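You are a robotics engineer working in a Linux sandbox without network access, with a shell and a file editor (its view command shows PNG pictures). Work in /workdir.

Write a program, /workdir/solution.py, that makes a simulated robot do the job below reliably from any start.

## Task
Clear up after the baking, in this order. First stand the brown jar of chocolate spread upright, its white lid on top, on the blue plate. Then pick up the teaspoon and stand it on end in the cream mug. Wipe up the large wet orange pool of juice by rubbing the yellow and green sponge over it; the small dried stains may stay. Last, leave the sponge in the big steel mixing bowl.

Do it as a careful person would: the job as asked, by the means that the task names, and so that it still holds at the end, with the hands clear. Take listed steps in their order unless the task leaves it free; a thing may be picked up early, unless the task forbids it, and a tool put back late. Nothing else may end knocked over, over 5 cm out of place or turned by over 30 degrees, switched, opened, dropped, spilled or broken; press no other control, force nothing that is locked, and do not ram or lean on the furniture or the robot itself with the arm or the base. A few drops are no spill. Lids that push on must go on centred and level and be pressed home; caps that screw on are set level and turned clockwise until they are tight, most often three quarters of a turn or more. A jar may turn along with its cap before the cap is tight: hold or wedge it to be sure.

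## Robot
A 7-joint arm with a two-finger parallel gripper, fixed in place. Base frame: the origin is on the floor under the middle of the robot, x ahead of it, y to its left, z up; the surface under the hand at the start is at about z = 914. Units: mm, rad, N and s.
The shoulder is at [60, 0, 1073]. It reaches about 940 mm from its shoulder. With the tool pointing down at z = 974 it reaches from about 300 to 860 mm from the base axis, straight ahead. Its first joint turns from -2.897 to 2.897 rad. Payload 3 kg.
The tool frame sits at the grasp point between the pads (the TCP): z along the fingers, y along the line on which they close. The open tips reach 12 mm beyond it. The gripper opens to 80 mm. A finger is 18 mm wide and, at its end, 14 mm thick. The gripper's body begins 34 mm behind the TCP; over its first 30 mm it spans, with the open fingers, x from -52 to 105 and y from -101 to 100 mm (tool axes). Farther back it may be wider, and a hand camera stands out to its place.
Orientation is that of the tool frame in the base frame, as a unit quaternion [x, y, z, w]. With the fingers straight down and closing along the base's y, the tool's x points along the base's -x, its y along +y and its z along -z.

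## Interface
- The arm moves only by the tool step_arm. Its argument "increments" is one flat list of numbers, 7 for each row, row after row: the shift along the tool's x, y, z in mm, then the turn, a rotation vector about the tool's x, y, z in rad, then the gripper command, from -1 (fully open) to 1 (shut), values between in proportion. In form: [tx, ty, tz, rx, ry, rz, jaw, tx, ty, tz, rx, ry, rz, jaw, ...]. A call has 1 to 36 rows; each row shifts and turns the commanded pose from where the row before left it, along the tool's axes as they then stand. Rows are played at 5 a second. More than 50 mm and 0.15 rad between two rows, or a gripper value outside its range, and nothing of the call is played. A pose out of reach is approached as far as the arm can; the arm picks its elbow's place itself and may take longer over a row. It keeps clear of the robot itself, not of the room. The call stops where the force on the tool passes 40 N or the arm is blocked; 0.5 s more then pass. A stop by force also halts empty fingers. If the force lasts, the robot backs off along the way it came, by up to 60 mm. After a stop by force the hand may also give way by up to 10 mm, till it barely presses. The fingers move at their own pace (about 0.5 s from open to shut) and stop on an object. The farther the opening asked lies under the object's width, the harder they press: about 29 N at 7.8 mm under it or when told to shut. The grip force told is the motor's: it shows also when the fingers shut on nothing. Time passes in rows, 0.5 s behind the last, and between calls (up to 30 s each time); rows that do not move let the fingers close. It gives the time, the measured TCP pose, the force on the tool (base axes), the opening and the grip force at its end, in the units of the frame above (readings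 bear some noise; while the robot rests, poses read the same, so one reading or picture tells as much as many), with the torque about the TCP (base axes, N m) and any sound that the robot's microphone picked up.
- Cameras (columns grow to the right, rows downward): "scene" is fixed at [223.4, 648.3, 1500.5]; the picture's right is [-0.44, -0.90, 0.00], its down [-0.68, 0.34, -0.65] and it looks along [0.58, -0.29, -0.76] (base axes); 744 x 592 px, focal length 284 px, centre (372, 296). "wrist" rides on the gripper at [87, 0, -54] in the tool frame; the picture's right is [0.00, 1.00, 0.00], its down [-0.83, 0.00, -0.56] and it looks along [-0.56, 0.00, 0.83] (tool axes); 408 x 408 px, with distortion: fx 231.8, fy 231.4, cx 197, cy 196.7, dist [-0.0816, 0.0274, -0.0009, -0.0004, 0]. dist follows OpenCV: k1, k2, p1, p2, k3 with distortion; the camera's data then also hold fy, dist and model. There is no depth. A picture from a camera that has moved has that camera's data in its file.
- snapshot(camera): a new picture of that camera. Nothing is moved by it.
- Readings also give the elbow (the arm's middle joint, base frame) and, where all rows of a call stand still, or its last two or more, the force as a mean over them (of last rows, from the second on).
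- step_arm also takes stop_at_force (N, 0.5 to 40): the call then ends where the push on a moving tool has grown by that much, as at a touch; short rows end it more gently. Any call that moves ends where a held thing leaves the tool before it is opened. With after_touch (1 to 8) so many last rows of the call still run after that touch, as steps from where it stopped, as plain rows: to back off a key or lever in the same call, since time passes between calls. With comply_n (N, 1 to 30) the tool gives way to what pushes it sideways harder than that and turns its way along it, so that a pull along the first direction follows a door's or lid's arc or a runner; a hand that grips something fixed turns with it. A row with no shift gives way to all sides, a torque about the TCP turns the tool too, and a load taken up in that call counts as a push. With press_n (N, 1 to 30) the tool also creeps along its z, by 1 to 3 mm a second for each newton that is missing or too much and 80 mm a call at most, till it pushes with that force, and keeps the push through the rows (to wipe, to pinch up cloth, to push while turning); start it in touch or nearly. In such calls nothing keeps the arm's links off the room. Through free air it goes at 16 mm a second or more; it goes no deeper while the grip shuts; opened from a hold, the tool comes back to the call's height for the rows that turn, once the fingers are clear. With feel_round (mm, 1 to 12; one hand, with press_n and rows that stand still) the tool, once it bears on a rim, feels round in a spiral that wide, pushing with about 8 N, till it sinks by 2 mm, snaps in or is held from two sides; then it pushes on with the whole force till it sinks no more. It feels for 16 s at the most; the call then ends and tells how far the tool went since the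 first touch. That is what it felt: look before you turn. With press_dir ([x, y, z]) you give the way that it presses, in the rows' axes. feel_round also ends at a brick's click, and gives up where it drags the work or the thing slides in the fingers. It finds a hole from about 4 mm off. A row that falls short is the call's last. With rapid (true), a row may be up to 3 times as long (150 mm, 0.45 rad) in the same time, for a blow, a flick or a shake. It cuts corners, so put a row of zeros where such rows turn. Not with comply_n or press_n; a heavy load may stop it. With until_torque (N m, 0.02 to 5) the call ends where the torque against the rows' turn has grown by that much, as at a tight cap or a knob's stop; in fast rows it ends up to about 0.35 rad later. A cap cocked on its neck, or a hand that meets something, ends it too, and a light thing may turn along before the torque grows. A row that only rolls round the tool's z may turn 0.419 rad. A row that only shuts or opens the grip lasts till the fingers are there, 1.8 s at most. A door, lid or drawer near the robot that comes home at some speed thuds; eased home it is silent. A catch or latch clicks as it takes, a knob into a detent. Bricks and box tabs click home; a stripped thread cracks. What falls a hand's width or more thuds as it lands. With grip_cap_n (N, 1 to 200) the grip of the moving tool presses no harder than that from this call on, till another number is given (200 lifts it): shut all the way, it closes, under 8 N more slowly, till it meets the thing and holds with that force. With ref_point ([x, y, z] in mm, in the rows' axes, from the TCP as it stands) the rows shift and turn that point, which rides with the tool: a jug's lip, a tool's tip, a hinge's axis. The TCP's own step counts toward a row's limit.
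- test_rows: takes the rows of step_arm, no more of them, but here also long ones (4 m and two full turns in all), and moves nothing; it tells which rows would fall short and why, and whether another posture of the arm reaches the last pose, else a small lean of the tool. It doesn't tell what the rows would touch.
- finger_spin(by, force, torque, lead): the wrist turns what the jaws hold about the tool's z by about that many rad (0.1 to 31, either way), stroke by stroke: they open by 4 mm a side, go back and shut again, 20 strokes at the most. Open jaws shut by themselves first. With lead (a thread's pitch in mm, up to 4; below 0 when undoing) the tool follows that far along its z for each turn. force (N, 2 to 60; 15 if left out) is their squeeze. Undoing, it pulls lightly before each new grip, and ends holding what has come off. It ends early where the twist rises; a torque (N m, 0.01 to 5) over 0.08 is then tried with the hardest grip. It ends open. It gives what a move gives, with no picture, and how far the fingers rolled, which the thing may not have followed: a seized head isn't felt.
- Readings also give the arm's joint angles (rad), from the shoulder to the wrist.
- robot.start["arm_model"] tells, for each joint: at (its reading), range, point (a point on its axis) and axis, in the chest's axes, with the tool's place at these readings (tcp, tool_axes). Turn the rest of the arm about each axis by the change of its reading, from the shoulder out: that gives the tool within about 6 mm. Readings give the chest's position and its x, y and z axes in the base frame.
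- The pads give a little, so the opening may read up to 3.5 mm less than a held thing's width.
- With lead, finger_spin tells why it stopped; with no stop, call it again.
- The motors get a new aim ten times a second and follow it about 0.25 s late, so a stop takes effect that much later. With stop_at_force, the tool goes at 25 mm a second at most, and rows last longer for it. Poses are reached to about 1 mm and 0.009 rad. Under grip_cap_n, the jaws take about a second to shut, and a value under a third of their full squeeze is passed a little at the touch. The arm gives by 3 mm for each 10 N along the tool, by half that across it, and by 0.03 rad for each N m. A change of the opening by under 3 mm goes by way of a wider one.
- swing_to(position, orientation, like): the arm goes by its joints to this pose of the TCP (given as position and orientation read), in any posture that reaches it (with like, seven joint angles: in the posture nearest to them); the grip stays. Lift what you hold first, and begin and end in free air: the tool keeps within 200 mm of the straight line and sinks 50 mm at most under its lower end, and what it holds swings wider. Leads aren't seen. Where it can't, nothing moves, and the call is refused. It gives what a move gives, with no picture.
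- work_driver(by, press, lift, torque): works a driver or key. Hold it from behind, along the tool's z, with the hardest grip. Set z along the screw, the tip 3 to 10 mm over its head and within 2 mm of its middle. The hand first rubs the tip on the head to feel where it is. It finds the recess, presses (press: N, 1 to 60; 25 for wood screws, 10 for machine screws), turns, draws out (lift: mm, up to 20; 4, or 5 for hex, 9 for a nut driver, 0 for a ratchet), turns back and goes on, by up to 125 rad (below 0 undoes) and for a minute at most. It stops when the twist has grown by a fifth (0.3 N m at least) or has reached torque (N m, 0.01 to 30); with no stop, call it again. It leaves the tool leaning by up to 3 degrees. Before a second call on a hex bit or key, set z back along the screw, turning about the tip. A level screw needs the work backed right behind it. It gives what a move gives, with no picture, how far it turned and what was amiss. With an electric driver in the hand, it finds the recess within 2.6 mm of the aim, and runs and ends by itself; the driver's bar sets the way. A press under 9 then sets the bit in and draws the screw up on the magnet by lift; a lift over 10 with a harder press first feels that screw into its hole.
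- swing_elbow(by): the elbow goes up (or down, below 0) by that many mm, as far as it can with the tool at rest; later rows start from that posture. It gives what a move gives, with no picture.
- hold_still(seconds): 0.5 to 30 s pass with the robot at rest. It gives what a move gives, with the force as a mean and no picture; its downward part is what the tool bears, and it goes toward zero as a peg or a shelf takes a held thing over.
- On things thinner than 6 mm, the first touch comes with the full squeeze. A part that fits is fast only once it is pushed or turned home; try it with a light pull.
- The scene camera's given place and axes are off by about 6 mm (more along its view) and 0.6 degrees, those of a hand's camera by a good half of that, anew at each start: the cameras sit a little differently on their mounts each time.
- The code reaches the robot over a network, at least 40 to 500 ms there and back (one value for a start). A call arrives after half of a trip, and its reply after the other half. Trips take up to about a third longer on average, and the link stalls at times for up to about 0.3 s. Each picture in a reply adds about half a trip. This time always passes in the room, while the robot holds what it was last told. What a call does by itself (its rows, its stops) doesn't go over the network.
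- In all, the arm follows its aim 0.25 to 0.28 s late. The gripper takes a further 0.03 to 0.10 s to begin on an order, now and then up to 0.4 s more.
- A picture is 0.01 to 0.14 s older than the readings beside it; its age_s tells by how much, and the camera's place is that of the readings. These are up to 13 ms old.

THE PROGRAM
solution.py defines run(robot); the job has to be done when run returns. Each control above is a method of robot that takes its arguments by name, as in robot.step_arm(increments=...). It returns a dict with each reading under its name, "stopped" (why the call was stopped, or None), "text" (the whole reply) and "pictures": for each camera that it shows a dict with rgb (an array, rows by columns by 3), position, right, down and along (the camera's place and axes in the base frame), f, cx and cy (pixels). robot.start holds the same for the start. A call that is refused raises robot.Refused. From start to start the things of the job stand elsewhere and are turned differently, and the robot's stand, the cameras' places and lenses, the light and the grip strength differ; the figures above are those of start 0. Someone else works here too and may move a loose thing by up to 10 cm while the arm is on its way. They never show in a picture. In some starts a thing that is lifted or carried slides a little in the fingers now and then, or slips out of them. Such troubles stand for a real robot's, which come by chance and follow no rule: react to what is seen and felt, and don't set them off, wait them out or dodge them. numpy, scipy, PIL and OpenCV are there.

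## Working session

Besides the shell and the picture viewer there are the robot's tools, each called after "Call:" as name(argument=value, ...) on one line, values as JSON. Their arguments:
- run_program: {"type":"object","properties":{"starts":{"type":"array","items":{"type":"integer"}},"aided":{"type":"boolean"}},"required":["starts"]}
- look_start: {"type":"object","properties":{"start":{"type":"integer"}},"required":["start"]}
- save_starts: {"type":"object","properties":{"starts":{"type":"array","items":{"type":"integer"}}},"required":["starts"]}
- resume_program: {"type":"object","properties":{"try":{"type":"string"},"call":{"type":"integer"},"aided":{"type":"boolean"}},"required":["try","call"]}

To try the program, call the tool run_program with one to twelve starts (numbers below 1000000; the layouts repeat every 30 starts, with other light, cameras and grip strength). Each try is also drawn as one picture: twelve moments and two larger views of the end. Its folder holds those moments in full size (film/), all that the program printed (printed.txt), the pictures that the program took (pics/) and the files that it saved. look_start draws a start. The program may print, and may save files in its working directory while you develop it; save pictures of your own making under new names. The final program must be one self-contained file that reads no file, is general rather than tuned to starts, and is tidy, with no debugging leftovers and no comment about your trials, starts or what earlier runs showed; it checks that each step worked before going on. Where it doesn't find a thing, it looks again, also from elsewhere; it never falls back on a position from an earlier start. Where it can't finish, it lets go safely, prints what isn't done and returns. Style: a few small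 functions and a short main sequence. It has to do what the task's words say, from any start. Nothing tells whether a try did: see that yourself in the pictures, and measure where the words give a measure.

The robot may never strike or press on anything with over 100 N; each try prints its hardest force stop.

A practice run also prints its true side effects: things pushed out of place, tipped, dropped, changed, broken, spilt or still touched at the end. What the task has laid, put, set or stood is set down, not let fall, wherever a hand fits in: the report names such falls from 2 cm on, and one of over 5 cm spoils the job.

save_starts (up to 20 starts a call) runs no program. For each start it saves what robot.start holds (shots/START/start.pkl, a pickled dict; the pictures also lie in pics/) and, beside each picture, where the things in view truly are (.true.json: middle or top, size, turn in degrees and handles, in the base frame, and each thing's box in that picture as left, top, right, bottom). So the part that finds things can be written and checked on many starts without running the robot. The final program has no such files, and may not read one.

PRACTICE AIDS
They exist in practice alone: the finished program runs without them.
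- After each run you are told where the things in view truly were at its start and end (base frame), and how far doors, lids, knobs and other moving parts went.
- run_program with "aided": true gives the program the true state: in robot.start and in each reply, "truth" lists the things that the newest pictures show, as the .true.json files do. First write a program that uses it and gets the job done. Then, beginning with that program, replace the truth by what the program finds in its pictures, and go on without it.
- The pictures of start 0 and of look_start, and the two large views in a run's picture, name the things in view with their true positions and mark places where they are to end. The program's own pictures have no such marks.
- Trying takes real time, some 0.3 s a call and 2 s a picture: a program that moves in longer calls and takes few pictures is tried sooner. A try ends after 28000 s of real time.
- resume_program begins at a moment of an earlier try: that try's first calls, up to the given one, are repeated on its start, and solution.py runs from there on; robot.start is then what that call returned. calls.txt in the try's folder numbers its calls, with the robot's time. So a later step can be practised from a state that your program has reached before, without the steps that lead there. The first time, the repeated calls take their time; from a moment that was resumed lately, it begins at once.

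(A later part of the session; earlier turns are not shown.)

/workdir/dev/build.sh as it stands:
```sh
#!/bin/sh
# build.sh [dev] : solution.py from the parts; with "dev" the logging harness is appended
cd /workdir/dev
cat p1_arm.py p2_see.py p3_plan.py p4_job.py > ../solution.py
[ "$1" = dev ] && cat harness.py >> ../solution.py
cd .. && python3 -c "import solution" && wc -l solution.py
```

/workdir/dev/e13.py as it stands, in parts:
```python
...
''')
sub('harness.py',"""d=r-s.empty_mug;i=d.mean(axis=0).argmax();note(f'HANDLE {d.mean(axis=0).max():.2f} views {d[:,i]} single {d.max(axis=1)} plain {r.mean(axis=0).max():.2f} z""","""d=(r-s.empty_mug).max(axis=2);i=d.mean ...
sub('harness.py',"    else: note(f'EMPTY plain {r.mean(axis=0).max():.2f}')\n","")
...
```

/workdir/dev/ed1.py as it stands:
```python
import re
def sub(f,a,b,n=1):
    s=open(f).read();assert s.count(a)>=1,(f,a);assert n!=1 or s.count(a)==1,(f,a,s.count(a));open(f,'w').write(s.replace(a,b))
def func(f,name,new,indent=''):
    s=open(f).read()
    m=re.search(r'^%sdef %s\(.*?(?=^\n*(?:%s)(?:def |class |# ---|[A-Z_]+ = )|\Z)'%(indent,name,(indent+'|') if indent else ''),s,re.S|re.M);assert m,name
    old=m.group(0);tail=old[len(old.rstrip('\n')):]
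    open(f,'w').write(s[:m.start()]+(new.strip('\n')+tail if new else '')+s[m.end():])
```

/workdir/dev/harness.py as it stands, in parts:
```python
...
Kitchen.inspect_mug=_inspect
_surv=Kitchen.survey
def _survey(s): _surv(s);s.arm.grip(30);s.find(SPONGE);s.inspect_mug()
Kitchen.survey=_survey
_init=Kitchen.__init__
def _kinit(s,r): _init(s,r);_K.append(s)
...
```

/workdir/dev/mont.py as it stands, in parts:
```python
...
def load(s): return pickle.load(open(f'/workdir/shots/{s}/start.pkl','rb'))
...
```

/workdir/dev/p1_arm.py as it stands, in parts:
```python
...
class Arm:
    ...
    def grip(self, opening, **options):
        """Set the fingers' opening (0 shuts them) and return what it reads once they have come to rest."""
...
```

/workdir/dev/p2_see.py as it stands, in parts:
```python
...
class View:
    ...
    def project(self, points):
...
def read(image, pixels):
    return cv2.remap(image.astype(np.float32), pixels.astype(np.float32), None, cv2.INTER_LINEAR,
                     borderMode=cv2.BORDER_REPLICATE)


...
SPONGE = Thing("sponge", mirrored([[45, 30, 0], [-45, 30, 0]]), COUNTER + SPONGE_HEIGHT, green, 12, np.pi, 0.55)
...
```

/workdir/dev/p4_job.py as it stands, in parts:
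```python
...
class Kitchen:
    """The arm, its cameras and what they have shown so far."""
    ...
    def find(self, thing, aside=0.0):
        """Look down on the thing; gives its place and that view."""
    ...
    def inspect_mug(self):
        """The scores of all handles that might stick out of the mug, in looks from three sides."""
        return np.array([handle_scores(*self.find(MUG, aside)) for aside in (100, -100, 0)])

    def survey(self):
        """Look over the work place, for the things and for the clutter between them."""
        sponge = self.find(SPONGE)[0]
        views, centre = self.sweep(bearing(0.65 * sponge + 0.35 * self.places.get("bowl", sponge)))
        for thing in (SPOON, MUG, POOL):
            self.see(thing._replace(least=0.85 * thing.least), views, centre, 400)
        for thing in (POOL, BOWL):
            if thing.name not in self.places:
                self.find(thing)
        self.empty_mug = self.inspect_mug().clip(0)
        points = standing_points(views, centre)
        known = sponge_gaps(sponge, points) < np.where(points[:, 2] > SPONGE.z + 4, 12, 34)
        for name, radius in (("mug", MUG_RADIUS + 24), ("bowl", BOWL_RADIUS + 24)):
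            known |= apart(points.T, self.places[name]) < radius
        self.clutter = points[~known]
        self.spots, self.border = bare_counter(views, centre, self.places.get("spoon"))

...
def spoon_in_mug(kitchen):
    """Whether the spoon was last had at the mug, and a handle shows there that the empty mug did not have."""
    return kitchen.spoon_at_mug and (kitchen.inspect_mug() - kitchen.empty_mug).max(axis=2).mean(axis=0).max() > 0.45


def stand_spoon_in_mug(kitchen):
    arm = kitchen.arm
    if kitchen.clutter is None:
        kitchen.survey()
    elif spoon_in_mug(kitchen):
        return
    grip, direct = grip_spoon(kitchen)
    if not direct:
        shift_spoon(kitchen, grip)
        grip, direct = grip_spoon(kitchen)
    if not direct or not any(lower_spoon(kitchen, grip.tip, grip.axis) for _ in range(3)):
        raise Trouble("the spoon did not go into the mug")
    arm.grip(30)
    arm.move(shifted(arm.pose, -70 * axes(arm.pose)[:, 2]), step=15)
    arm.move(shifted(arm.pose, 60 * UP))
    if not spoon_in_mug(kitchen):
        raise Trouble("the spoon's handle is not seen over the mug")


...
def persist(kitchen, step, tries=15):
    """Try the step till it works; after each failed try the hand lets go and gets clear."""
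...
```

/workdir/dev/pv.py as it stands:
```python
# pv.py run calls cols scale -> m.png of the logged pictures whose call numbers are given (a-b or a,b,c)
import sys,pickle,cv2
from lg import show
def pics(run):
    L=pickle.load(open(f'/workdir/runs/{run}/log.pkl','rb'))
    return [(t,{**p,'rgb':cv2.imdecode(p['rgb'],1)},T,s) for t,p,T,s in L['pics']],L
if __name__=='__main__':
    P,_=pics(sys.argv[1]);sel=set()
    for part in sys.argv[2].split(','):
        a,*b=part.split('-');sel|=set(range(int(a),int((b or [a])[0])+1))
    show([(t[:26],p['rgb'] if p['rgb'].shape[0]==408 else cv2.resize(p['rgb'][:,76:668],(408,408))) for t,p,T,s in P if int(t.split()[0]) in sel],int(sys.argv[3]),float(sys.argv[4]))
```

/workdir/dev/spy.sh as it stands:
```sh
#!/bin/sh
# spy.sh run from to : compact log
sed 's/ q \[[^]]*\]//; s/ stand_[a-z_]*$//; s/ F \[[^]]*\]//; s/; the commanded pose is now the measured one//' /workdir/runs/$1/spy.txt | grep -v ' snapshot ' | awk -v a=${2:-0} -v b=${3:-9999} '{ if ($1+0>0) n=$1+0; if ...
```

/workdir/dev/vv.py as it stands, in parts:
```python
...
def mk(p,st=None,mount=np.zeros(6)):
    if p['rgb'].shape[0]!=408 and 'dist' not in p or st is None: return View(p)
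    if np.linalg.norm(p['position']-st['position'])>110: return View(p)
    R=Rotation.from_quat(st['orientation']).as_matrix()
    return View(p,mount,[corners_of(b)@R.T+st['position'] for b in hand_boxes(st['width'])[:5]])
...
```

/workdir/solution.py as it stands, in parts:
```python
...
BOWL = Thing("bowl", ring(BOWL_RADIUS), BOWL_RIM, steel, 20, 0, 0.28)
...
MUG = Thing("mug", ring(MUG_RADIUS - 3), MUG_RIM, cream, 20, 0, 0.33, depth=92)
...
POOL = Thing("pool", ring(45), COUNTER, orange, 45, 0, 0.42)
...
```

Call:
run_program(starts=[358,363,365,366,367,368,369,370,371,372,373,374], aided=true)

```text
start 358: the program ran to its end; ended at 386 s after 193 calls; force stops 0; side effects: none; picture: runs/030_start358/film.png
truly, at the start (base frame, mm): choc spread jar middle [417.0, 177.0, 973.0], turned -45.0 degrees; side plate middle [616.0, -53.0, 924.0], turned -79.0 degrees; teaspoon middle [535.0, 476.0, 921.0], turned 44.0 degrees; mug middle [448.0, 568.0, 961.0], turned -8.0 degrees; sponge middle [314.0, 624.0, 930.0]; steel mixing bowl middle [417.0, 177.0, 976.0], turned -45.0 degrees; lid middle [417.0, 177.0, 1021.0], turned -45.0 degrees; side plate middle [615.0, 318.0, 924.0], turned -45.0 degrees
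truly, at the end (base frame, mm): choc spread jar middle [614.0, -51.0, 975.0], turned -77.0 degrees; side plate middle [616.0, -53.0, 924.0], turned -79.0 degrees; teaspoon middle [442.0, 588.0, 984.0], turned -117.0 degrees; mug middle [448.0, 568.0, 961.0], turned -8.0 degrees; sponge middle [419.0, 176.0, 934.0]; steel mixing bowl middle [417.0, 177.0, 976.0], turned -45.0 degrees; lid middle [614.0, -51.0, 1024.0], turned -77.0 degrees; side plate middle [615.0, 318.0, 924.0], turned -45.0 degrees
truly, parts that move: degreaser trigger turns from 0 (shut) to 22 (open) degrees: -0 at the start, -0 to -0 on the way, -0 at the end
All done.
t 385.8 calls 193

start 363: the program ran to its end; ended at 397 s after 239 calls; force stops 0; side effects: none; picture: runs/030_start363/film.png
truly, at the start (base frame, mm): choc spread jar middle [520.0, -220.0, 973.0], turned -90.0 degrees; side plate middle [536.0, -468.0, 924.0], turned -177.0 degrees; teaspoon middle [679.0, 4.0, 921.0], turned -119.0 degrees; mug middle [921.0, -63.0, 961.0], turned 102.0 degrees; sponge middle [780.0, 60.0, 930.0]; steel mixing bowl middle [520.0, -220.0, 976.0], turned -90.0 degrees; coffee pod middle [665.0, 255.0, 936.0], turned -90.0 degrees; can lid middle [730.0, 340.0, 1024.0], turned -90.0 degrees; pod jar lid middle [690.0, 440.0, 1028.0], turned -28.0 degrees
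truly, at the end (base frame, mm): choc spread jar middle [537.0, -468.0, 975.0], turned -109.0 degrees; side plate middle [536.0, -468.0, 924.0], turned -177.0 degrees; teaspoon middle [948.0, -85.0, 986.0], turned 166.0 degrees; mug middle [921.0, -63.0, 961.0], turned 103.0 degrees; sponge middle [521.0, -219.0, 934.0]; steel mixing bowl middle [520.0, -220.0, 976.0], turned -90.0 degrees; lid middle [537.0, -468.0, 1024.0], turned -109.0 degrees; side plate middle [760.0, -260.0, 924.0], turned -90.0 degrees
truly, parts that move: coffee drawer slides from 0 (shut) to 380 (open) mm: 0 at the start, 0 to 0 on the way, 0 at the end; utensil drawer slides from 0 (shut) to 380 (open) mm: 0 at the start, 0 to 0 on the way, 0 at the end
stand_spoon_in_mug: the arm stopped on its way (stopped in row 7: the held thing left the tool; the commanded pose is now the measured one)
All done.
t 396.6 calls 239

start 365: the program ran to its end; ended at 261 s after 146 calls; force stops 0; side effects: none; picture: runs/030_start365/film.png
truly, at the start (base frame, mm): choc spread jar middle [417.0, 177.0, 973.0], turned -45.0 degrees; side plate middle [677.0, -113.0, 924.0], turned 164.0 degrees; teaspoon middle [286.0, 429.0, 921.0], turned -61.0 degrees; mug middle [567.0, 568.0, 961.0], turned 50.0 degrees; sponge middle [455.0, 421.0, 930.0]; steel mixing bowl middle [417.0, 177.0, 976.0], turned -45.0 degrees; lid middle [417.0, 177.0, 1021.0], turned -45.0 degrees; side plate middle [615.0, 318.0, 924.0], turned -45.0 degrees
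truly, at the end (base frame, mm): choc spread jar middle [678.0, -113.0, 975.0], turned -82.0 degrees; side plate middle [677.0, -113.0, 924.0], turned 163.0 degrees; teaspoon middle [572.0, 570.0, 985.0], turned -129.0 degrees; mug middle [567.0, 568.0, 961.0], turned 50.0 degrees; sponge middle [419.0, 179.0, 934.0]; steel mixing bowl middle [417.0, 177.0, 976.0], turned -45.0 degrees; side plate middle [615.0, 318.0, 924.0], turned -45.0 degrees
truly, parts that move: degreaser trigger turns from 0 (shut) to 22 (open) degrees: -0 at the start, -0 to -0 on the way, -0 at the end; utensil drawer slides from 0 (shut) to 380 (open) mm: 0 at the start, 0 to 0 on the way, 0 at the end
All done.
t 260.9 calls 146

start 366: the program ran to its end; ended at 455 s after 290 calls; force stops 0; side effects: top sponge was laid on the spill, not wiped over it; picture: runs/030_start366/film.png
truly, at the start (base frame, mm): choc spread jar middle [420.0, -270.0, 973.0], turned -90.0 degrees; side plate middle [387.0, -647.0, 924.0], turned -43.0 degrees; teaspoon middle [587.0, -15.0, 921.0], turned 174.0 degrees; mug middle [688.0, -121.0, 961.0], turned -81.0 degrees; sponge middle [725.0, 38.0, 930.0]; steel mixing bowl middle [420.0, -270.0, 976.0], turned -90.0 degrees; lid middle [420.0, -270.0, 1021.0], turned -90.0 degrees
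truly, at the end (base frame, mm): choc spread jar middle [386.0, -648.0, 975.0], turned -116.0 degrees; side plate middle [387.0, -647.0, 924.0], turned -43.0 degrees; teaspoon middle [577.0, 197.0, 921.0], turned 135.0 degrees; mug middle [688.0, -121.0, 961.0], turned -81.0 degrees; sponge middle [725.0, 38.0, 930.0]; steel mixing bowl middle [420.0, -270.0, 976.0], turned -90.0 degrees; can lid middle [630.0, 290.0, 1024.0], turned -90.0 degrees; pod jar lid middle [590.0, 390.0, 1028.0], turned -28.0 degrees; food can middle [630.0, 290.0, 968.0], turned -90.0 degrees; coffee pod middle [585.0, 248.0, 936.0], turned -91.0 degrees; coffee pod middle [640.0, 205.0, 936.0], turned -50.0 degrees; pod jar middle [590.0, 390.0, 975.0], turned -28.0 degrees; knob scrubber middle [770.0, 380.0, 943.0], turned -90.0 degrees; measuring jug middle [890.0, 230.0, 986.0], turned -70.0 degrees; tumbler middle [900.0, 30.0, 960.0], turned -90.0 degrees; utensil drawer middle [476.0, 115.0, 759.0], slid to 0.0 (shut 0.0, open 380.0)
truly, parts that move: coffee drawer slides from 0 (shut) to 380 (open) mm: 0 at the start, 0 to 0 on the way, 0 at the end; degreaser trigger turns from 0 (shut) to 22 (open) degrees: -0 at the start, -0 to -0 on the way, -0 at the end; utensil drawer slides from 0 (shut) to 380 (open) mm: 0 at the start, 0 to 0 on the way, 0 at the end
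stand_spoon_in_mug: the arm stopped on its way (stopped in row 1: the held thing left the tool; the commanded pose is now the measured one)
stand_spoon_in_mug: there is no room to grip the spoon
stand_spoon_in_mug: there is no room to grip the spoon
stand_spoon_in_mug: there is no room to grip the spoon
stand_spoon_in_mug: there is no room to grip the spoon
stand_spoon_in_mug: there is no room to grip the spoon
stand_spoon_in_mug: there is no room to grip the spoon
stand_spoon_in_mug: there is no room to grip the spoon
stand_spoon_in_mug: there is no room to grip the spoon
stand_spoon_in_mug: there is no room to grip the spoon
stand_spoon_in_mug: there is no room to grip the spoon
stand_spoon_in_mug: there is no room to grip the spoon
stand_spoon_in_mug: there is no room to grip the spoon
stand_spoon_in_mug: there is no room to grip the spoon
stand_spoon_in_mug: there is no room to grip the spoon
Not done: stand spoon in mug, wipe pool, leave sponge in bowl
t 455.4 calls 290

start 367: the program ran to its end; ended at 444 s after 266 calls; force stops 0; side effects: none; picture: runs/030_start367/film.png
truly, at the start (base frame, mm): choc spread jar middle [523.0, 141.0, 973.0], turned -45.0 degrees; side plate middle [717.0, -127.0, 924.0], turned -20.0 degrees; teaspoon middle [564.0, 605.0, 921.0], turned 97.0 degrees; mug middle [648.0, 481.0, 961.0], turned 38.0 degrees; sponge middle [393.0, 511.0, 930.0]; steel mixing bowl middle [523.0, 141.0, 976.0], turned -45.0 degrees; lid middle [523.0, 141.0, 1021.0], turned -45.0 degrees
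truly, at the end (base frame, mm): choc spread jar middle [718.0, -127.0, 975.0], turned -73.0 degrees; side plate middle [717.0, -127.0, 924.0], turned -20.0 degrees; teaspoon middle [655.0, 476.0, 985.0], turned -155.0 degrees; mug middle [648.0, 481.0, 961.0], turned 38.0 degrees; sponge middle [524.0, 142.0, 934.0]; steel mixing bowl middle [523.0, 141.0, 976.0], turned -45.0 degrees; lid middle [718.0, -127.0, 1024.0], turned -73.0 degrees; side plate middle [721.0, 283.0, 924.0], turned -45.0 degrees
truly, parts that move: coffee drawer slides from 0 (shut) to 380 (open) mm: 0 at the start, 0 to 0 on the way, 0 at the end; degreaser trigger turns from 0 (shut) to 22 (open) degrees: -0 at the start, -0 to -0 on the way, -0 at the end
stand_spoon_in_mug: the fingertips did not touch down beside the spoon
stand_spoon_in_mug: the arm stopped in a swing (the held thing left the tool; the commanded pose is now the measured one)
All done.
t 444.2 calls 266

start 368: the program ran to its end; ended at 403 s after 248 calls; force stops 0; side effects: none; picture: runs/030_start368/film.png
truly, at the start (base frame, mm): choc spread jar middle [420.0, -170.0, 973.0], turned -90.0 degrees; side plate middle [407.0, -604.0, 924.0], turned -103.0 degrees; teaspoon middle [561.0, 118.0, 921.0], turned -54.0 degrees; mug middle [706.0, 6.0, 961.0], turned -168.0 degrees; sponge middle [689.0, 127.0, 930.0]; steel mixing bowl middle [420.0, -170.0, 976.0], turned -90.0 degrees; lid middle [420.0, -170.0, 1021.0], turned -90.0 degrees
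truly, at the end (base frame, mm): choc spread jar middle [409.0, -602.0, 975.0], turned -118.0 degrees; side plate middle [407.0, -604.0, 924.0], turned -103.0 degrees; teaspoon middle [746.0, 8.0, 986.0], turned 179.0 degrees; mug middle [706.0, 6.0, 961.0], turned -167.0 degrees; sponge middle [422.0, -171.0, 934.0]; steel mixing bowl middle [420.0, -170.0, 976.0], turned -90.0 degrees; side plate middle [660.0, -210.0, 924.0], turned -90.0 degrees
truly, parts that move: coffee drawer slides from 0 (shut) to 380 (open) mm: 0 at the start, 0 to 0 on the way, 0 at the end; utensil drawer slides from 0 (shut) to 380 (open) mm: 0 at the start, 0 to 0 on the way, 0 at the end
stand_jar_on_plate: the arm stopped on its way (stopped in row 6: the held thing left the tool; the commanded pose is now the measured one)
stand_jar_on_plate: the arm stopped on its way (stopped in row 6: the held thing left the tool; the commanded pose is now the measured one)
stand_spoon_in_mug: the spoon is no longer under the hand
stand_spoon_in_mug: the arm stopped on its way (stopped in row 1: the held thing left the tool; the commanded pose is now the measured one)
All done.
t 402.8 calls 248

start 369: the program ran to its end; ended at 293 s after 170 calls; force stops 0; side effects: none; picture: runs/030_start369/film.png
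truly, at the start (base frame, mm): choc spread jar middle [523.0, 141.0, 973.0], turned -45.0 degrees; side plate middle [759.0, -134.0, 924.0], turned -8.0 degrees; teaspoon middle [503.0, 384.0, 921.0], turned 68.0 degrees; mug middle [549.0, 574.0, 961.0], turned -167.0 degrees; sponge middle [360.0, 525.0, 930.0]; steel mixing bowl middle [523.0, 141.0, 976.0], turned -45.0 degrees; lid middle [523.0, 141.0, 1021.0], turned -45.0 degrees
truly, at the end (base frame, mm): choc spread jar middle [760.0, -133.0, 975.0], turned -73.0 degrees; side plate middle [759.0, -134.0, 924.0], turned -8.0 degrees; teaspoon middle [582.0, 594.0, 985.0], turned -130.0 degrees; mug middle [549.0, 574.0, 961.0], turned -167.0 degrees; sponge middle [525.0, 142.0, 934.0]; steel mixing bowl middle [523.0, 141.0, 976.0], turned -45.0 degrees; side plate middle [721.0, 283.0, 924.0], turned -45.0 degrees; lid middle [760.0, -133.0, 1024.0], turned -73.0 degrees
truly, parts that move: coffee drawer slides from 0 (shut) to 380 (open) mm: 0 at the start, 0 to 0 on the way, 0 at the end; degreaser trigger turns from 0 (shut) to 22 (open) degrees: -0 at the start, -0 to -0 on the way, -0 at the end
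All done.
t 293.1 calls 170

start 370: the program ran to its end; ended at 288 s after 166 calls; force stops 0; side effects: none; picture: runs/030_start370/film.png
truly, at the start (base frame, mm): choc spread jar middle [453.0, 212.0, 973.0], turned -45.0 degrees; side plate middle [665.0, -66.0, 924.0], turned -115.0 degrees; teaspoon middle [459.0, 524.0, 921.0], turned 153.0 degrees; mug middle [620.0, 605.0, 961.0], turned 93.0 degrees; sponge middle [276.0, 533.0, 930.0]; steel mixing bowl middle [453.0, 212.0, 976.0], turned -45.0 degrees; lid middle [453.0, 212.0, 1021.0], turned -45.0 degrees
truly, at the end (base frame, mm): choc spread jar middle [663.0, -65.0, 975.0], turned -80.0 degrees; side plate middle [665.0, -66.0, 924.0], turned -115.0 degrees; teaspoon middle [642.0, 600.0, 987.0], turned -147.0 degrees; mug middle [620.0, 605.0, 961.0], turned 93.0 degrees; sponge middle [457.0, 213.0, 934.0]; steel mixing bowl middle [453.0, 212.0, 976.0], turned -45.0 degrees; side plate middle [651.0, 354.0, 924.0], turned -45.0 degrees
truly, parts that move: coffee drawer slides from 0 (shut) to 380 (open) mm: 0 at the start, 0 to 0 on the way, 0 at the end; degreaser trigger turns from 0 (shut) to 22 (open) degrees: -0 at the start, -0 to -0 on the way, -0 at the end
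All done.
t 288.0 calls 166

start 371: the program ran to its end; ended at 296 s after 167 calls; force stops 0; side effects: none; picture: runs/030_start371/film.png
truly, at the start (base frame, mm): choc spread jar middle [488.0, 177.0, 973.0], turned -45.0 degrees; side plate middle [663.0, -63.0, 924.0], turned 81.0 degrees; teaspoon middle [307.0, 535.0, 921.0], turned -131.0 degrees; mug middle [676.0, 567.0, 961.0], turned 16.0 degrees; sponge middle [426.0, 393.0, 930.0]; steel mixing bowl middle [488.0, 177.0, 976.0], turned -45.0 degrees; lid middle [488.0, 177.0, 1021.0], turned -45.0 degrees
truly, at the end (base frame, mm): choc spread jar middle [663.0, -62.0, 975.0], turned -73.0 degrees; side plate middle [663.0, -63.0, 924.0], turned 81.0 degrees; teaspoon middle [677.0, 577.0, 986.0], turned -138.0 degrees; mug middle [676.0, 567.0, 961.0], turned 16.0 degrees; sponge middle [490.0, 177.0, 934.0]; steel mixing bowl middle [488.0, 177.0, 976.0], turned -45.0 degrees; lid middle [663.0, -62.0, 1024.0], turned -73.0 degrees; side plate middle [686.0, 318.0, 924.0], turned -45.0 degrees
truly, parts that move: coffee drawer slides from 0 (shut) to 380 (open) mm: 0 at the start, 0 to 0 on the way, 0 at the end; degreaser trigger turns from 0 (shut) to 22 (open) degrees: -0 at the start, -0 to -0 on the way, -0 at the end
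All done.
t 295.6 calls 167

start 372: the program ran to its end; ended at 422 s after 209 calls; force stops 0; side effects: none; picture: runs/030_start372/film.png
truly, at the start (base frame, mm): choc spread jar middle [417.0, 177.0, 973.0], turned -45.0 degrees; side plate middle [611.0, -55.0, 924.0], turned 54.0 degrees; teaspoon middle [359.0, 398.0, 921.0], turned -99.0 degrees; mug middle [599.0, 599.0, 961.0], turned -112.0 degrees; sponge middle [251.0, 517.0, 930.0]; steel mixing bowl middle [417.0, 177.0, 976.0], turned -45.0 degrees; can lid middle [170.0, 721.0, 1024.0], turned -45.0 degrees; coffee pod middle [184.0, 615.0, 936.0], turned -45.0 degrees; pod jar lid middle [71.0, 764.0, 1028.0], turned 17.0 degrees; coffee pod middle [237.0, 668.0, 936.0], turned -5.0 degrees; food can middle [170.0, 721.0, 968.0], turned -45.0 degrees; pod jar middle [71.0, 764.0, 975.0], turned 17.0 degrees
truly, at the end (base frame, mm): choc spread jar middle [610.0, -55.0, 975.0], turned -78.0 degrees; side plate middle [611.0, -55.0, 924.0], turned 54.0 degrees; teaspoon middle [618.0, 632.0, 984.0], turned -127.0 degrees; mug middle [599.0, 599.0, 961.0], turned -112.0 degrees; sponge middle [416.0, 177.0, 934.0]; steel mixing bowl middle [417.0, 177.0, 976.0], turned -45.0 degrees; lid middle [610.0, -55.0, 1024.0], turned -78.0 degrees; side plate middle [615.0, 318.0, 924.0], turned -45.0 degrees
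truly, parts that move: utensil drawer slides from 0 (shut) to 380 (open) mm: 0 at the start, 0 to 0 on the way, 0 at the end; coffee drawer slides from 0 (shut) to 380 (open) mm: 0 at the start, 0 to 0 on the way, 0 at the end; degreaser trigger turns from 0 (shut) to 22 (open) degrees: -0 at the start, -0 to -0 on the way, -0 at the end
stand_spoon_in_mug: the arm stopped on its way (stopped in row 7: the held thing left the tool; the commanded pose is now the measured one)
All done.
t 420.8 calls 209

start 373: the program ran to its end; ended at 510 s after 255 calls; force stops 0; side effects: none; picture: runs/030_start373/film.png
truly, at the start (base frame, mm): choc spread jar middle [488.0, 177.0, 973.0], turned -45.0 degrees; side plate middle [629.0, -70.0, 924.0], turned 135.0 degrees; teaspoon middle [499.0, 470.0, 921.0], turned -68.0 degrees; mug middle [637.0, 501.0, 961.0], turned -131.0 degrees; sponge middle [459.0, 624.0, 930.0]; steel mixing bowl middle [488.0, 177.0, 976.0], turned -45.0 degrees; lid middle [488.0, 177.0, 1021.0], turned -45.0 degrees
truly, at the end (base frame, mm): choc spread jar middle [632.0, -70.0, 975.0], turned -74.0 degrees; side plate middle [629.0, -70.0, 924.0], turned 135.0 degrees; teaspoon middle [631.0, 496.0, 989.0], turned 55.0 degrees; mug middle [637.0, 501.0, 961.0], turned -131.0 degrees; sponge middle [492.0, 180.0, 934.0]; steel mixing bowl middle [488.0, 177.0, 976.0], turned -45.0 degrees; lid middle [632.0, -70.0, 1024.0], turned -74.0 degrees; side plate middle [686.0, 318.0, 924.0], turned -45.0 degrees
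truly, parts that move: coffee drawer slides from 0 (shut) to 380 (open) mm: 0 at the start, 0 to 0 on the way, 0 at the end; degreaser trigger turns from 0 (shut) to 22 (open) degrees: -0 at the start, -0 to -0 on the way, -0 at the end
stand_spoon_in_mug: the spoon did not go into the mug
stand_spoon_in_mug: the spoon is no longer under the hand
All done.
t 509.0 calls 255

start 374: the program ran to its end; ended at 328 s after 164 calls; force stops 0; side effects: none; picture: runs/030_start374/film.png
truly, at the start (base frame, mm): choc spread jar middle [470.0, -220.0, 973.0], turned -90.0 degrees; side plate middle [446.0, -556.0, 924.0], turned 179.0 degrees; teaspoon middle [583.0, 0.0, 921.0], turned -102.0 degrees; mug middle [856.0, -36.0, 961.0], turned 20.0 degrees; sponge middle [693.0, 97.0, 930.0]; steel mixing bowl middle [470.0, -220.0, 976.0], turned -90.0 degrees; lid middle [470.0, -220.0, 1021.0], turned -90.0 degrees
truly, at the end (base frame, mm): choc spread jar middle [449.0, -558.0, 975.0], turned -117.0 degrees; side plate middle [446.0, -556.0, 924.0], turned 179.0 degrees; teaspoon middle [859.0, -54.0, 986.0], turned 158.0 degrees; mug middle [856.0, -36.0, 961.0], turned 20.0 degrees; sponge middle [473.0, -221.0, 934.0]; steel mixing bowl middle [470.0, -220.0, 976.0], turned -90.0 degrees; side plate middle [710.0, -260.0, 924.0], turned -90.0 degrees; lid middle [449.0, -558.0, 1024.0], turned -117.0 degrees
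truly, parts that move: coffee drawer slides from 0 (shut) to 380 (open) mm: 0 at the start, 0 to 0 on the way, 0 at the end; degreaser trigger turns from 0 (shut) to 22 (open) degrees: -0 at the start, -0 to -0 on the way, -0 at the end; utensil drawer slides from 0 (shut) to 380 (open) mm: 0 at the start, 0 to 0 on the way, 0 at the end
All done.
t 327.2 calls 164
```

```bash
cd /workdir; for d in runs/030_*; do echo $d $(grep -h "HANDLE" $d/spy.txt | awk '{print $3"/"$NF}'); done; sh dev/spy.sh 030_start366 55 125 | cut -c1-150
```

```text
runs/030_start358 0.30/921.0 0.70/984.0
runs/030_start363 0.20/921.0 0.75/986.0
runs/030_start365 0.25/921.0 0.79/985.0
runs/030_start366 0.20/921.0
runs/030_start367 0.38/921.0 0.74/985.0
runs/030_start368 0.34/921.0 0.70/986.0
runs/030_start369 0.20/921.0 0.63/985.0
runs/030_start370 0.14/921.0 0.79/987.0
runs/030_start371 0.17/921.0 0.74/986.0
runs/030_start372 0.14/921.0 0.68/984.0
runs/030_start373 0.26/921.0 0.64/989.0
runs/030_start374 0.19/921.0 0.75/986.0
55 step_ 82.8 [623, -196, 1153] w 29.6 0.0 @ move travel find inspect_mug _inspect _survey
   # locate mug n=1 [ 685.53 -103.59    0.  ] score 0.70 err 1
57 step_ 85.6 [639, -96, 1166] w 29.6 0.0 @ move travel find inspect_mug _inspect _survey
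   # locate mug n=1 [ 685.53 -105.09    0.  ] score 0.60 err 3
   # HANDLE 0.20 views [0.17 0.   0.42] single [0.17 0.26 0.46] z 921.0
59 step_ 87.3 [588, -17, 1214] w 29.6 0.1 @ move travel find grip_spoon
   # locate spoon n=1 [588.03 -16.09   3.06] score 0.72 err 2
   # locate sponge n=1 [722.5   36.     1.47] score 0.92 err 3
   # grips_to_stand 0 
   # grips_to_shift 5 (array([588.03, -16.09, 929.12,   3.06,  -0.3 ]), 18, 36.0)
61 step_ 89.5 [588, -17, 1214] w 35.4 0.0 @ grip reach_for grip_spoon
62 step_ 92.0 [588, -15, 1040] w 35.4 0.1 @ move travel reach_for grip_spoon
   # locate spoon n=1 [593.03 -18.59   3.07] score 0.65 err 7
64 step_ 94.4 [588, -18, 1008] w 35.4 0.0 @ feel reach_for grip_spoon
65 step_ 96.2 [588, -19, 979] w 35.4 0.1 @ feel reach_for grip_spoon
66 step_ 97.9 [589, -19, 954] w 35.4 0.0 @ feel reach_for grip_spoon
   # match spoon off [-7.5  1.5] score 0.46
68 step_ 99.7 [588, -18, 933] w 35.4 0.2 @ feel touch_down grip_spoon
69 step_ 101.4 [587, -18, 928] w 35.4 0.0 TOUCH @ feel touch_down grip_spoon
70 step_ 102.7 [587, -18, 928] w 25.6 0.0 @ grip grip_spoon
71 step_ 103.9 [587, -18, 928] w 15.9 0.1 @ grip grip_spoon
72 step_ 105.1 [587, -18, 928] w 5.4 23.0 @ grip grip_spoon
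73 step_ 106.3 [588, -18, 929] w 5.4 23.1 @ grip grip_spoon
74 step_ 108.4 [588, -18, 1039] w 5.4 23.0 @ move retrace lift grip_spoon
   # way_to_lay_spoon [486.03  47.41 929.12   4.85  -0.3 ]
75 step_ 111.8 [569, -17, 1199] w 5.3 23.1 @ travel shift_spoon
76 swing 114.8 [570, -18, 1198] w 5.3 23.3 @ swing travel shift_spoon
77 step_ 117.9 [486, 48, 1039] w 5.3 22.5 @ move travel shift_spoon
78 step_ 119.7 [486, 46, 1009] w 5.3 22.9 @ feel shift_spoon
79 step_ 121.6 [486, 48, 979] w 5.3 23.1 @ feel shift_spoon
80 step_ 123.2 [486, 46, 954] w 5.3 23.4 @ feel shift_spoon
81 step_ 127.8 [486, 48, 928] w 5.3 23.3 TOUCH @ feel shift_spoon
82 step_ 128.7 [486, 48, 931] w 5.3 23.1 @ move release shift_spoon
83 step_ 130.1 [486, 48, 930] w 36.6 0.1 @ grip release shift_spoon
84 step_ 132.0 [487, 48, 1038] w 36.6 0.1 @ move retrace shift_spoon
85 step_ 134.4 [568, 56, 1198] w 36.6 0.0 @ travel find grip_spoon
86 swing 137.4 [567, 56, 1198] w 36.6 0.1 @ swing travel find grip_spoon
87 step_ 138.8 [486, 47, 1215] w 36.6 0.0 @ move travel find grip_spoon
   # locate spoon n=1 [487.03  44.91   4.87] score 0.76 err 3
   # locate sponge n=1 [721.    37.5    1.47] score 0.91 err 4
   # grips_to_stand 4 (array([480.44,  86.39, 929.93,   4.87,   0.55]), 15, 36.0)
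89 step_ 141.1 [486, 47, 1215] w 36.6 0.1 @ grip reach_for grip_spoon
90 step_ 142.5 [567, 57, 1200] w 36.6 0.0 @ travel reach_for grip_spoon
91 swing 145.4 [567, 56, 1198] w 36.6 0.1 @ swing travel reach_for grip_spoon
92 step_ 148.8 [480, 88, 1040] w 36.6 0.0 @ move travel reach_for grip_spoon
   # locate spoon n=1 [488.03  46.41   4.87] score 0.71 err 2
94 step_ 151.3 [482, 86, 1010] w 36.6 0.1 @ feel reach_for grip_spoon
95 step_ 153.1 [482, 86, 980] w 36.6 0.1 @ feel reach_for grip_spoon
96 step_ 154.8 [482, 86, 954] w 36.6 0.0 @ feel reach_for grip_spoon
   # match spoon off [-1.5  0. ] score 0.46
98 step_ 156.6 [481, 87, 934] w 36.6 0.0 @ feel touch_down grip_spoon
99 step_ 158.3 [482, 87, 929] w 36.6 0.0 TOUCH @ feel touch_down grip_spoon
100 step_ 159.6 [482, 86, 929] w 26.5 0.1 @ grip grip_spoon
101 step_ 161.0 [482, 87, 929] w 16.3 0.1 @ grip grip_spoon
102 step_ 162.4 [482, 87, 929] w 7.0 22.7 @ grip grip_spoon
103 step_ 163.7 [482, 87, 929] w 7.0 22.9 @ grip grip_spoon
104 step_ 165.7 [481, 86, 1040] w 7.0 23.2 @ move retrace lift grip_spoon
105 step_ 168.3 [559, 103, 1198] w 7.0 22.9 @ travel find lower_spoon
106 swing 171.2 [560, 102, 1199] w 0.0 16.3 heard: thud @ swing travel find lower_spoon
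107 step_ 172.0 [560, 102, 1199] w 0.0 16.0 stopped in row 1: the held thing left the tool @ move travel find lower_spoon
   # TROUBLE the arm stopped on its way (stopped in row 1: the held thing left the tool)
108 step_ 173.5 [560, 102, 1199] w 29.9 0.0 @ grip release let_go
109 step_ 176.1 [442, -6, 1240] w 29.9 0.0 @ move travel sweep guesses find grip_spoon
111 step_ 178.6 [579, 12, 1230] w 29.9 0.0 @ move travel sweep guesses find grip_spoon
113 step_ 180.2 [500, 89, 1268] w 29.9 0.2 @ move travel sweep guesses find grip_spoon
115 step_ 181.9 [542, 194, 1229] w 29.9 0.1 @ move travel sweep guesses find grip_spoon
117 step_ 183.7 [406, 155, 1238] w 29.9 0.0 @ move travel sweep guesses find grip_spoon
   # locate spoon n=5 [577.02 193.26   2.33] score 0.64 err 4
119 step_ 187.3 [577, 194, 1183] w 29.9 0.1 @ move travel find grip_spoon
   # locate spoon n=1 [578.52 194.26   2.33] score 0.71 err 3
   # locate sponge n=1 [722.    38.5    1.47] score 0.94 err 3
   # grips_to_stand 0 
   # grips_to_shift 0 
   # grips_to_shift 0 
   # TROUBLE there is no room to grip the spoon
121 step_ 194.1 [577, 193, 1182] w 29.9 0.0 @ grip release let_go
122 step_ 196.1 [436, 52, 1239] w 29.9 0.0 @ move travel sweep guesses find grip_spoon
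124 step_ 197.9 [572, 92, 1228] w 29.9 0.1 @ move travel sweep guesses find grip_spoon
```

```bash
cd /workdir/dev && sed -i 's/max(axis=2).mean(axis=0).max() > 0.45/max(axis=2).mean(axis=0).max() > 0.5/' p4_job.py && python3 - <<'E'
from ed1 import *
sub('harness.py',"""_surv=Kitchen.survey
def _survey(s): _surv(s);s.arm.grip(30);s.find(SPONGE);s.inspect_mug()
Kitchen.survey=_survey
""","")
E
cat > t62.py <<'E'
from ev import *
from pv import pics
P,L=pics('030_start366')
t,p,T,s=[x for x in P if x[0].startswith('120 ')][0]
v=mk(p,s,L['mount']);im=p['rgb'].copy();big=cv2.resize(im,None,fx=2,fy=2)
b2=big.copy()
for q in v.project(L['clutter']): cv2.circle(b2,tuple((2*q).astype(int)),1,(255,0,255),-1)
cv2.imwrite('m.png',np.hstack([big[100:600,100:700],b2[100:600,100:700]])[:,:,::-1])
print({k:x['centre'] for k,x in T.items() if 'pod' in k or 'can' in k})
E
python3 t62.py
```

```text
{'coffee pod': [640.0, 205.0, 936.0], 'can lid': [630.0, 290.0, 1024.0], 'food can': [630.0, 290.0, 968.0], 'pod jar lid': [590.0, 390.0, 1028.0], 'pod jar': [590.0, 390.0, 975.0]}
```

View /workdir/dev/m.png

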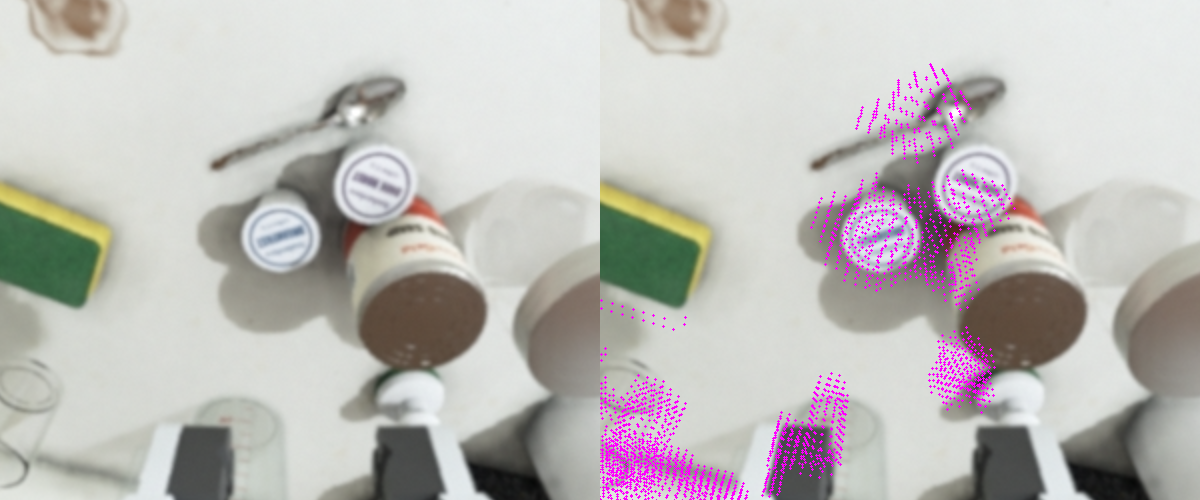

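```bash
cd /workdir/dev && cat > e14.py <<'E'
from ed1 import *
sub('p4_job.py','''        for thing in (POOL, BOWL):
            if thing.name not in self.places:
                self.find(thing)
        self.empty_mug = self.inspect_mug().clip(0)
''','''        for thing in (POOL, BOWL, MUG):
            if thing.name not in self.places or thing is MUG:
                self.find(thing)
        if self.empty_mug is None:
            self.empty_mug = self.inspect_mug().clip(0)
''')
sub('p4_job.py','''    if kitchen.clutter is None:
        kitchen.survey()
    elif spoon_in_mug(kitchen):
        return
''','''    if spoon_in_mug(kitchen):
        return
    kitchen.survey()
''')
E
python3 e14.py
cat > resume.sh <<'E'
#!/bin/sh
# resume.sh RUN FIRSTSTEP : dev build that starts at a later step with what that run knew
cd /workdir/dev; sh build.sh dev
python3 - "$1" "$2" <<'P'
import sys,pickle
L=pickle.load(open(f'/workdir/runs/{sys.argv[1]}/log.pkl','rb'))
pl={k:[float(x) for x in v] for k,v in L['places'].items() if k in('jar','plate','bowl','sponge','mug','pool')}
open('/workdir/solution.py','a').write(f'''
def _job(robot):
    kitchen=Kitchen(robot);kitchen.mount=np.array({[float(x) for x in L['mount']]});kitchen.places={{k:np.array(v) for k,v in {pl}.items()}}
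    kitchen.arm.jaw=1-robot.start['width']/40
    steps=[stand_jar_on_plate,stand_spoon_in_mug,wipe_pool,leave_sponge_in_bowl][{sys.argv[2]}:]
    while steps and persist(kitchen,steps[0],5): steps.pop(0)
    print(steps)
''')
P
E
sh resume.sh 030_start366 1
```

```text
1243 solution.py
```

Call:
resume_program(try="030_start366", call=108, aided=true)

```text
start 366: the program ran to its end; ended at 379 s after 127 calls; force stops 0; side effects: top sponge was laid on the spill, not wiped over it; picture: runs/031_start366/film.png
truly, at the start (base frame, mm): choc spread jar middle [420.0, -270.0, 973.0], turned -90.0 degrees; side plate middle [387.0, -647.0, 924.0], turned -43.0 degrees; teaspoon middle [587.0, -15.0, 921.0], turned 174.0 degrees; mug middle [688.0, -121.0, 961.0], turned -81.0 degrees; sponge middle [725.0, 38.0, 930.0]; steel mixing bowl middle [420.0, -270.0, 976.0], turned -90.0 degrees; lid middle [420.0, -270.0, 1021.0], turned -90.0 degrees
truly, at the end (base frame, mm): choc spread jar middle [386.0, -648.0, 975.0], turned -116.0 degrees; side plate middle [387.0, -647.0, 924.0], turned -43.0 degrees; teaspoon middle [574.0, 229.0, 921.0], turned 116.0 degrees; mug middle [688.0, -121.0, 961.0], turned -81.0 degrees; sponge middle [725.0, 38.0, 930.0]; steel mixing bowl middle [420.0, -270.0, 976.0], turned -90.0 degrees; coffee pod middle [642.0, 204.0, 936.0], turned -52.0 degrees; can lid middle [630.0, 290.0, 1024.0], turned -90.0 degrees; coffee pod middle [600.0, 234.0, 936.0], turned -80.0 degrees; food can middle [630.0, 290.0, 968.0], turned -90.0 degrees; pod jar lid middle [590.0, 390.0, 1028.0], turned -28.0 degrees; measuring jug middle [890.0, 230.0, 986.0], turned -70.0 degrees; pod jar middle [590.0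, 390.0, 975.0], turned -28.0 degrees; tumbler middle [900.0, 30.0, 960.0], turned -90.0 degrees; utensil drawer middle [476.0, 115.0, 759.0], slid to 0.0 (shut 0.0, open 380.0); degreaser bottle middle [965.0, -120.0, 1028.0], turned -90.0 degrees
truly, parts that move: coffee drawer slides from 0 (shut) to 380 (open) mm: 0 at the start, 0 to 0 on the way, 0 at the end; utensil drawer slides from 0 (shut) to 380 (open) mm: 0 at the start, 0 to 0 on the way, 0 at the end; degreaser trigger turns from 0 (shut) to 22 (open) degrees: -0 at the start, -0 to -0 on the way, -0 at the end
stand_spoon_in_mug: the spoon is no longer under the hand
stand_spoon_in_mug: there is no room to grip the spoon
stand_spoon_in_mug: there is no room to grip the spoon
stand_spoon_in_mug: there is no room to grip the spoon
stand_spoon_in_mug: the fingers did not get the spoon's handle
[<function stand_spoon_in_mug at 0x7f272096c2c0>, <function wipe_pool at 0x7f272096c4a0>, <function leave_sponge_in_bowl at 0x7f272096c540>]
t 378.8 calls 127
```

```bash
cd /workdir/dev && sh build.sh dev; sh spy.sh 031_start366 | grep -v "sweep\|inspect\|locate mug\|locate pool\|locate sponge" | cut -c1-150; grep "reach_for\|find grip_spoon" ../runs/031_start366/spy.txt | grep snapshot | cut -d' ' -f1 | tr '\n' ','
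```

```text
1243 solution.py
1 step_ 175.7 [657, 34, 1167] w 30.0 0.1 @ move travel find survey
   # locate spoon n=5 [576.04 192.96   2.3 ] score 0.59 err 4
13 step_ 191.9 [639, -97, 1166] w 30.0 0.1 @ move travel find survey
21 step_ 204.5 [576, 193, 1186] w 30.0 0.1 @ move travel find grip_spoon
   # locate spoon n=1 [576.04 195.46   2.33] score 0.72 err 2
   # grips_to_stand 0 
   # grips_to_shift 2 (array([607.01, 162.81, 929.12,   4.47,  -0.3 ]), 1, 66.0)
23 step_ 209.0 [577, 193, 1184] w 66.2 0.0 @ grip reach_for grip_spoon
24 step_ 211.0 [538, 179, 1198] w 66.2 0.1 @ travel reach_for grip_spoon
25 swing 213.9 [537, 179, 1199] w 66.2 0.1 @ swing travel reach_for grip_spoon
26 step_ 216.4 [558, 163, 1039] w 66.2 0.1 @ move travel reach_for grip_spoon
   # locate spoon n=1 [576.04 192.96   2.3 ] score 0.70 err 4
28 step_ 218.9 [556, 162, 1009] w 66.2 0.0 @ feel reach_for grip_spoon
29 step_ 221.1 [580, 161, 980] w 66.2 0.1 @ feel reach_for grip_spoon
30 step_ 223.3 [606, 162, 954] w 66.2 0.1 @ feel reach_for grip_spoon
   # match spoon off [-1.5 -7.5] score 0.15
   # TROUBLE the spoon is no longer under the hand
32 step_ 224.8 [606, 162, 954] w 66.2 0.0 @ grip release let_go
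33 step_ 226.6 [555, 161, 1039] w 66.2 0.1 @ move retrace let_go
34 step_ 228.6 [545, 158, 1199] w 66.2 0.1 @ travel find survey
35 swing 230.8 [545, 158, 1199] w 66.2 0.1 @ swing travel find survey
36 step_ 232.7 [657, 35, 1168] w 66.2 0.0 @ move travel find survey
   # locate spoon n=5 [576.58 193.32   2.3 ] score 0.60 err 4
48 step_ 246.9 [640, -97, 1166] w 66.2 0.2 @ move travel find survey
50 step_ 250.6 [576, 194, 1182] w 66.2 0.1 @ move travel find grip_spoon
   # locate spoon n=1 [576.58 195.82   2.33] score 0.73 err 1
   # grips_to_stand 0 
   # grips_to_shift 0 
   # grips_to_shift 0 
   # TROUBLE there is no room to grip the spoon
52 step_ 258.8 [576, 194, 1183] w 66.2 0.1 @ grip release let_go
53 step_ 259.6 [577, 193, 1183] w 66.2 0.0 @ move retrace let_go
54 step_ 261.5 [657, 35, 1169] w 66.2 0.0 @ move travel find survey
   # locate spoon n=5 [575.98 194.     2.3 ] score 0.59 err 3
66 step_ 276.0 [641, -97, 1166] w 66.2 0.1 @ move travel find survey
68 step_ 279.7 [574, 194, 1185] w 66.2 0.0 @ move travel find grip_spoon
   # locate spoon n=1 [576.98 195.5    2.33] score 0.72 err 1
   # grips_to_stand 0 
   # grips_to_shift 0 
   # grips_to_shift 0 
   # TROUBLE there is no room to grip the spoon
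70 step_ 287.6 [576, 194, 1183] w 66.2 0.2 @ grip release let_go
71 step_ 288.5 [576, 194, 1183] w 66.2 0.0 @ move retrace let_go
72 step_ 291.1 [659, 36, 1167] w 66.2 0.1 @ move travel find survey
   # locate spoon n=5 [576.43 193.14   2.3 ] score 0.59 err 4
84 step_ 306.2 [640, -96, 1166] w 66.2 0.0 @ move travel find survey
86 step_ 309.8 [576, 193, 1183] w 66.2 0.0 @ move travel find grip_spoon
   # locate spoon n=1 [576.43 195.64   2.33] score 0.73 err 1
   # grips_to_stand 0 
   # grips_to_shift 0 
   # grips_to_shift 0 
   # TROUBLE there is no room to grip the spoon
88 step_ 317.5 [577, 193, 1184] w 66.2 0.1 @ grip release let_go
89 step_ 318.3 [577, 193, 1184] w 66.2 0.1 @ move retrace let_go
90 step_ 320.9 [657, 36, 1168] w 66.2 0.1 @ move travel find survey
   # locate spoon n=5 [574.93 194.64   2.3 ] score 0.59 err 3
102 step_ 336.3 [640, -97, 1165] w 66.2 0.1 @ move travel find survey
104 step_ 340.0 [575, 196, 1186] w 66.2 0.0 @ move travel find grip_spoon
   # locate spoon n=1 [577.43 194.64   2.33] score 0.72 err 2
   # grips_to_stand 0 
   # grips_to_shift 2 (array([608.41, 161.99, 929.12,   4.47,  -0.3 ]), 1, 66.0)
106 step_ 345.4 [575, 195, 1186] w 66.2 0.0 @ grip reach_for grip_spoon
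107 step_ 346.6 [537, 180, 1199] w 66.2 0.1 @ travel reach_for grip_spoon
108 swing 350.2 [537, 180, 1199] w 66.2 0.1 @ swing travel reach_for grip_spoon
109 step_ 353.2 [659, 161, 1038] w 66.2 0.0 @ move travel reach_for grip_spoon
   # locate spoon n=1 [577.43 197.14   2.4 ] score 0.64 err 0
111 step_ 355.7 [660, 163, 1010] w 66.2 0.0 @ feel reach_for grip_spoon
112 step_ 357.9 [635, 164, 979] w 66.2 0.1 @ feel reach_for grip_spoon
113 step_ 360.2 [610, 164, 954] w 66.2 0.0 @ feel reach_for grip_spoon
   # match spoon off [ 6. -6.] score 0.45
115 step_ 362.2 [610, 164, 933] w 66.2 0.0 @ feel touch_down grip_spoon
116 step_ 363.9 [609, 163, 929] w 66.2 0.0 TOUCH @ feel touch_down grip_spoon
117 step_ 365.4 [609, 163, 929] w 55.6 0.0 @ grip grip_spoon
118 step_ 366.8 [609, 163, 929] w 46.1 0.2 @ grip grip_spoon
119 step_ 368.2 [609, 163, 929] w 35.8 0.0 @ grip grip_spoon
120 step_ 369.7 [609, 163, 929] w 26.0 0.0 @ grip grip_spoon
121 step_ 371.1 [610, 163, 929] w 15.8 0.0 @ grip grip_spoon
122 step_ 372.5 [610, 163, 929] w 0.0 18.1 @ grip grip_spoon
123 step_ 373.4 [608, 164, 930] w 0.0 18.4 @ move release grip_spoon
124 step_ 374.6 [610, 163, 931] w 65.9 0.0 @ grip release grip_spoon
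   # TROUBLE the fingers did not get the spoon's handle
125 step_ 375.5 [610, 163, 932] w 65.9 0.1 @ move release let_go
126 step_ 376.7 [610, 163, 932] w 65.9 0.0 @ grip release let_go
127 step_ 378.8 [660, 163, 1039] w 65.9 0.1 @ move retrace let_go
22,27,31,51,69,87,105,110,114,
```

```bash
cd /workdir/dev && cat > t63.py <<'E'
import glob,re,numpy as np
R=[]
for f in sorted(glob.glob('/workdir/runs/0[23][0-9]_*/spy.txt')):
    L=open(f).read().split('\n')
    for i,l in enumerate(L):
        m=re.search(r'grips_to_shift (\d+) \(array.*\), (-?\d+), (\S+)\)',l)
        if m:
            nxt=next((k for k in L[i+1:] if 'TROUBLE' in k or 'way_to_lay' in k),'')
            R.append((int(m.group(2)),float(m.group(3)),'ok' if 'way_to_lay' in nxt else nxt[13:50],f.split('/')[3].replace('_start','/')))
R.sort();print(len(R))
for r in R:
    if r[0]<9 or (r[2]!='ok' and 'no longer' not in r[2]): print(r)
E
python3 t63.py
```

```text
124
(1, 66.0, "the fingers did not get the spoon's h", '031/366')
(1, 66.0, 'the spoon is no longer under the hand', '031/366')
(3, 36.0, 'ok', '026/348')
(4, 50.699999999999996, 'the spoon is not where it was', '027/341')
(4, 66.0, 'the fingertips did not touch down bes', '027/341')
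(4, 66.0, 'the fingertips did not touch down bes', '027/341')
(4, 66.0, 'the spoon is not where it was', '027/341')
(5, 50.699999999999996, 'the fingertips did not touch down bes', '027/341')
(5, 50.699999999999996, 'the spoon is not where it was', '027/341')
(5, 50.699999999999996, 'the spoon is not where it was', '027/341')
(5, 66.0, 'the fingertips did not touch down bes', '027/341')
(5, 66.0, 'the fingertips did not touch down bes', '027/341')
(5, 66.0, 'the spoon is not where it was', '027/341')
(5, 66.0, 'the spoon is not where it was', '027/341')
(5, 66.0, 'the spoon is not where it was', '027/341')
(5, 66.0, 'the spoon is not where it was', '027/341')
(6, 36.0, 'ok', '025/331')
(6, 39.675, 'the spoon is no longer under the hand', '028/357')
(6, 50.699999999999996, 'the spoon is no longer under the hand', '027/341')
(8, 39.675, "the fingers did not get the spoon's h", '025/331')
(15, 36.0, 'the arm stopped on its way (stopped i', '030/372')
(15, 36.0, 'the spoon did not go into the mug', '030/373')
(15, 36.0, 'there is no free place on the counter', '025/325')
(15, 36.0, 'there is no free place on the counter', '025/325')
(15, 36.0, 'there is no free place on the counter', '025/325')
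(15, 36.0, 'there is no free place on the counter', '025/325')
(15, 36.0, 'there is no free place on the counter', '025/325')
(15, 36.0, 'there is no free place on the counter', '025/325')
(15, 36.0, 'there is no free place on the counter', '025/325')
(15, 36.0, 'there is no free place on the counter', '025/325')
(15, 36.0, 'there is no free place on the counter', '025/325')
(15, 36.0, 'there is no free place on the counter', '025/325')
(16, 36.0, 'the arm stopped on its way (stopped i', '026/348')
(16, 50.699999999999996, 'the fingertips did not touch down bes', '030/367')
(22, 50.699999999999996, "the fingers did not get the spoon's h", '028/361')
(23, 36.0, 'the arm stopped on its way (stopped i', '028/348')
(40, 36.0, 'the arm stopped on its way (stopped i', '027/350')
(41, 36.0, 'the arm stopped on its way (stopped i', '024/323')
```

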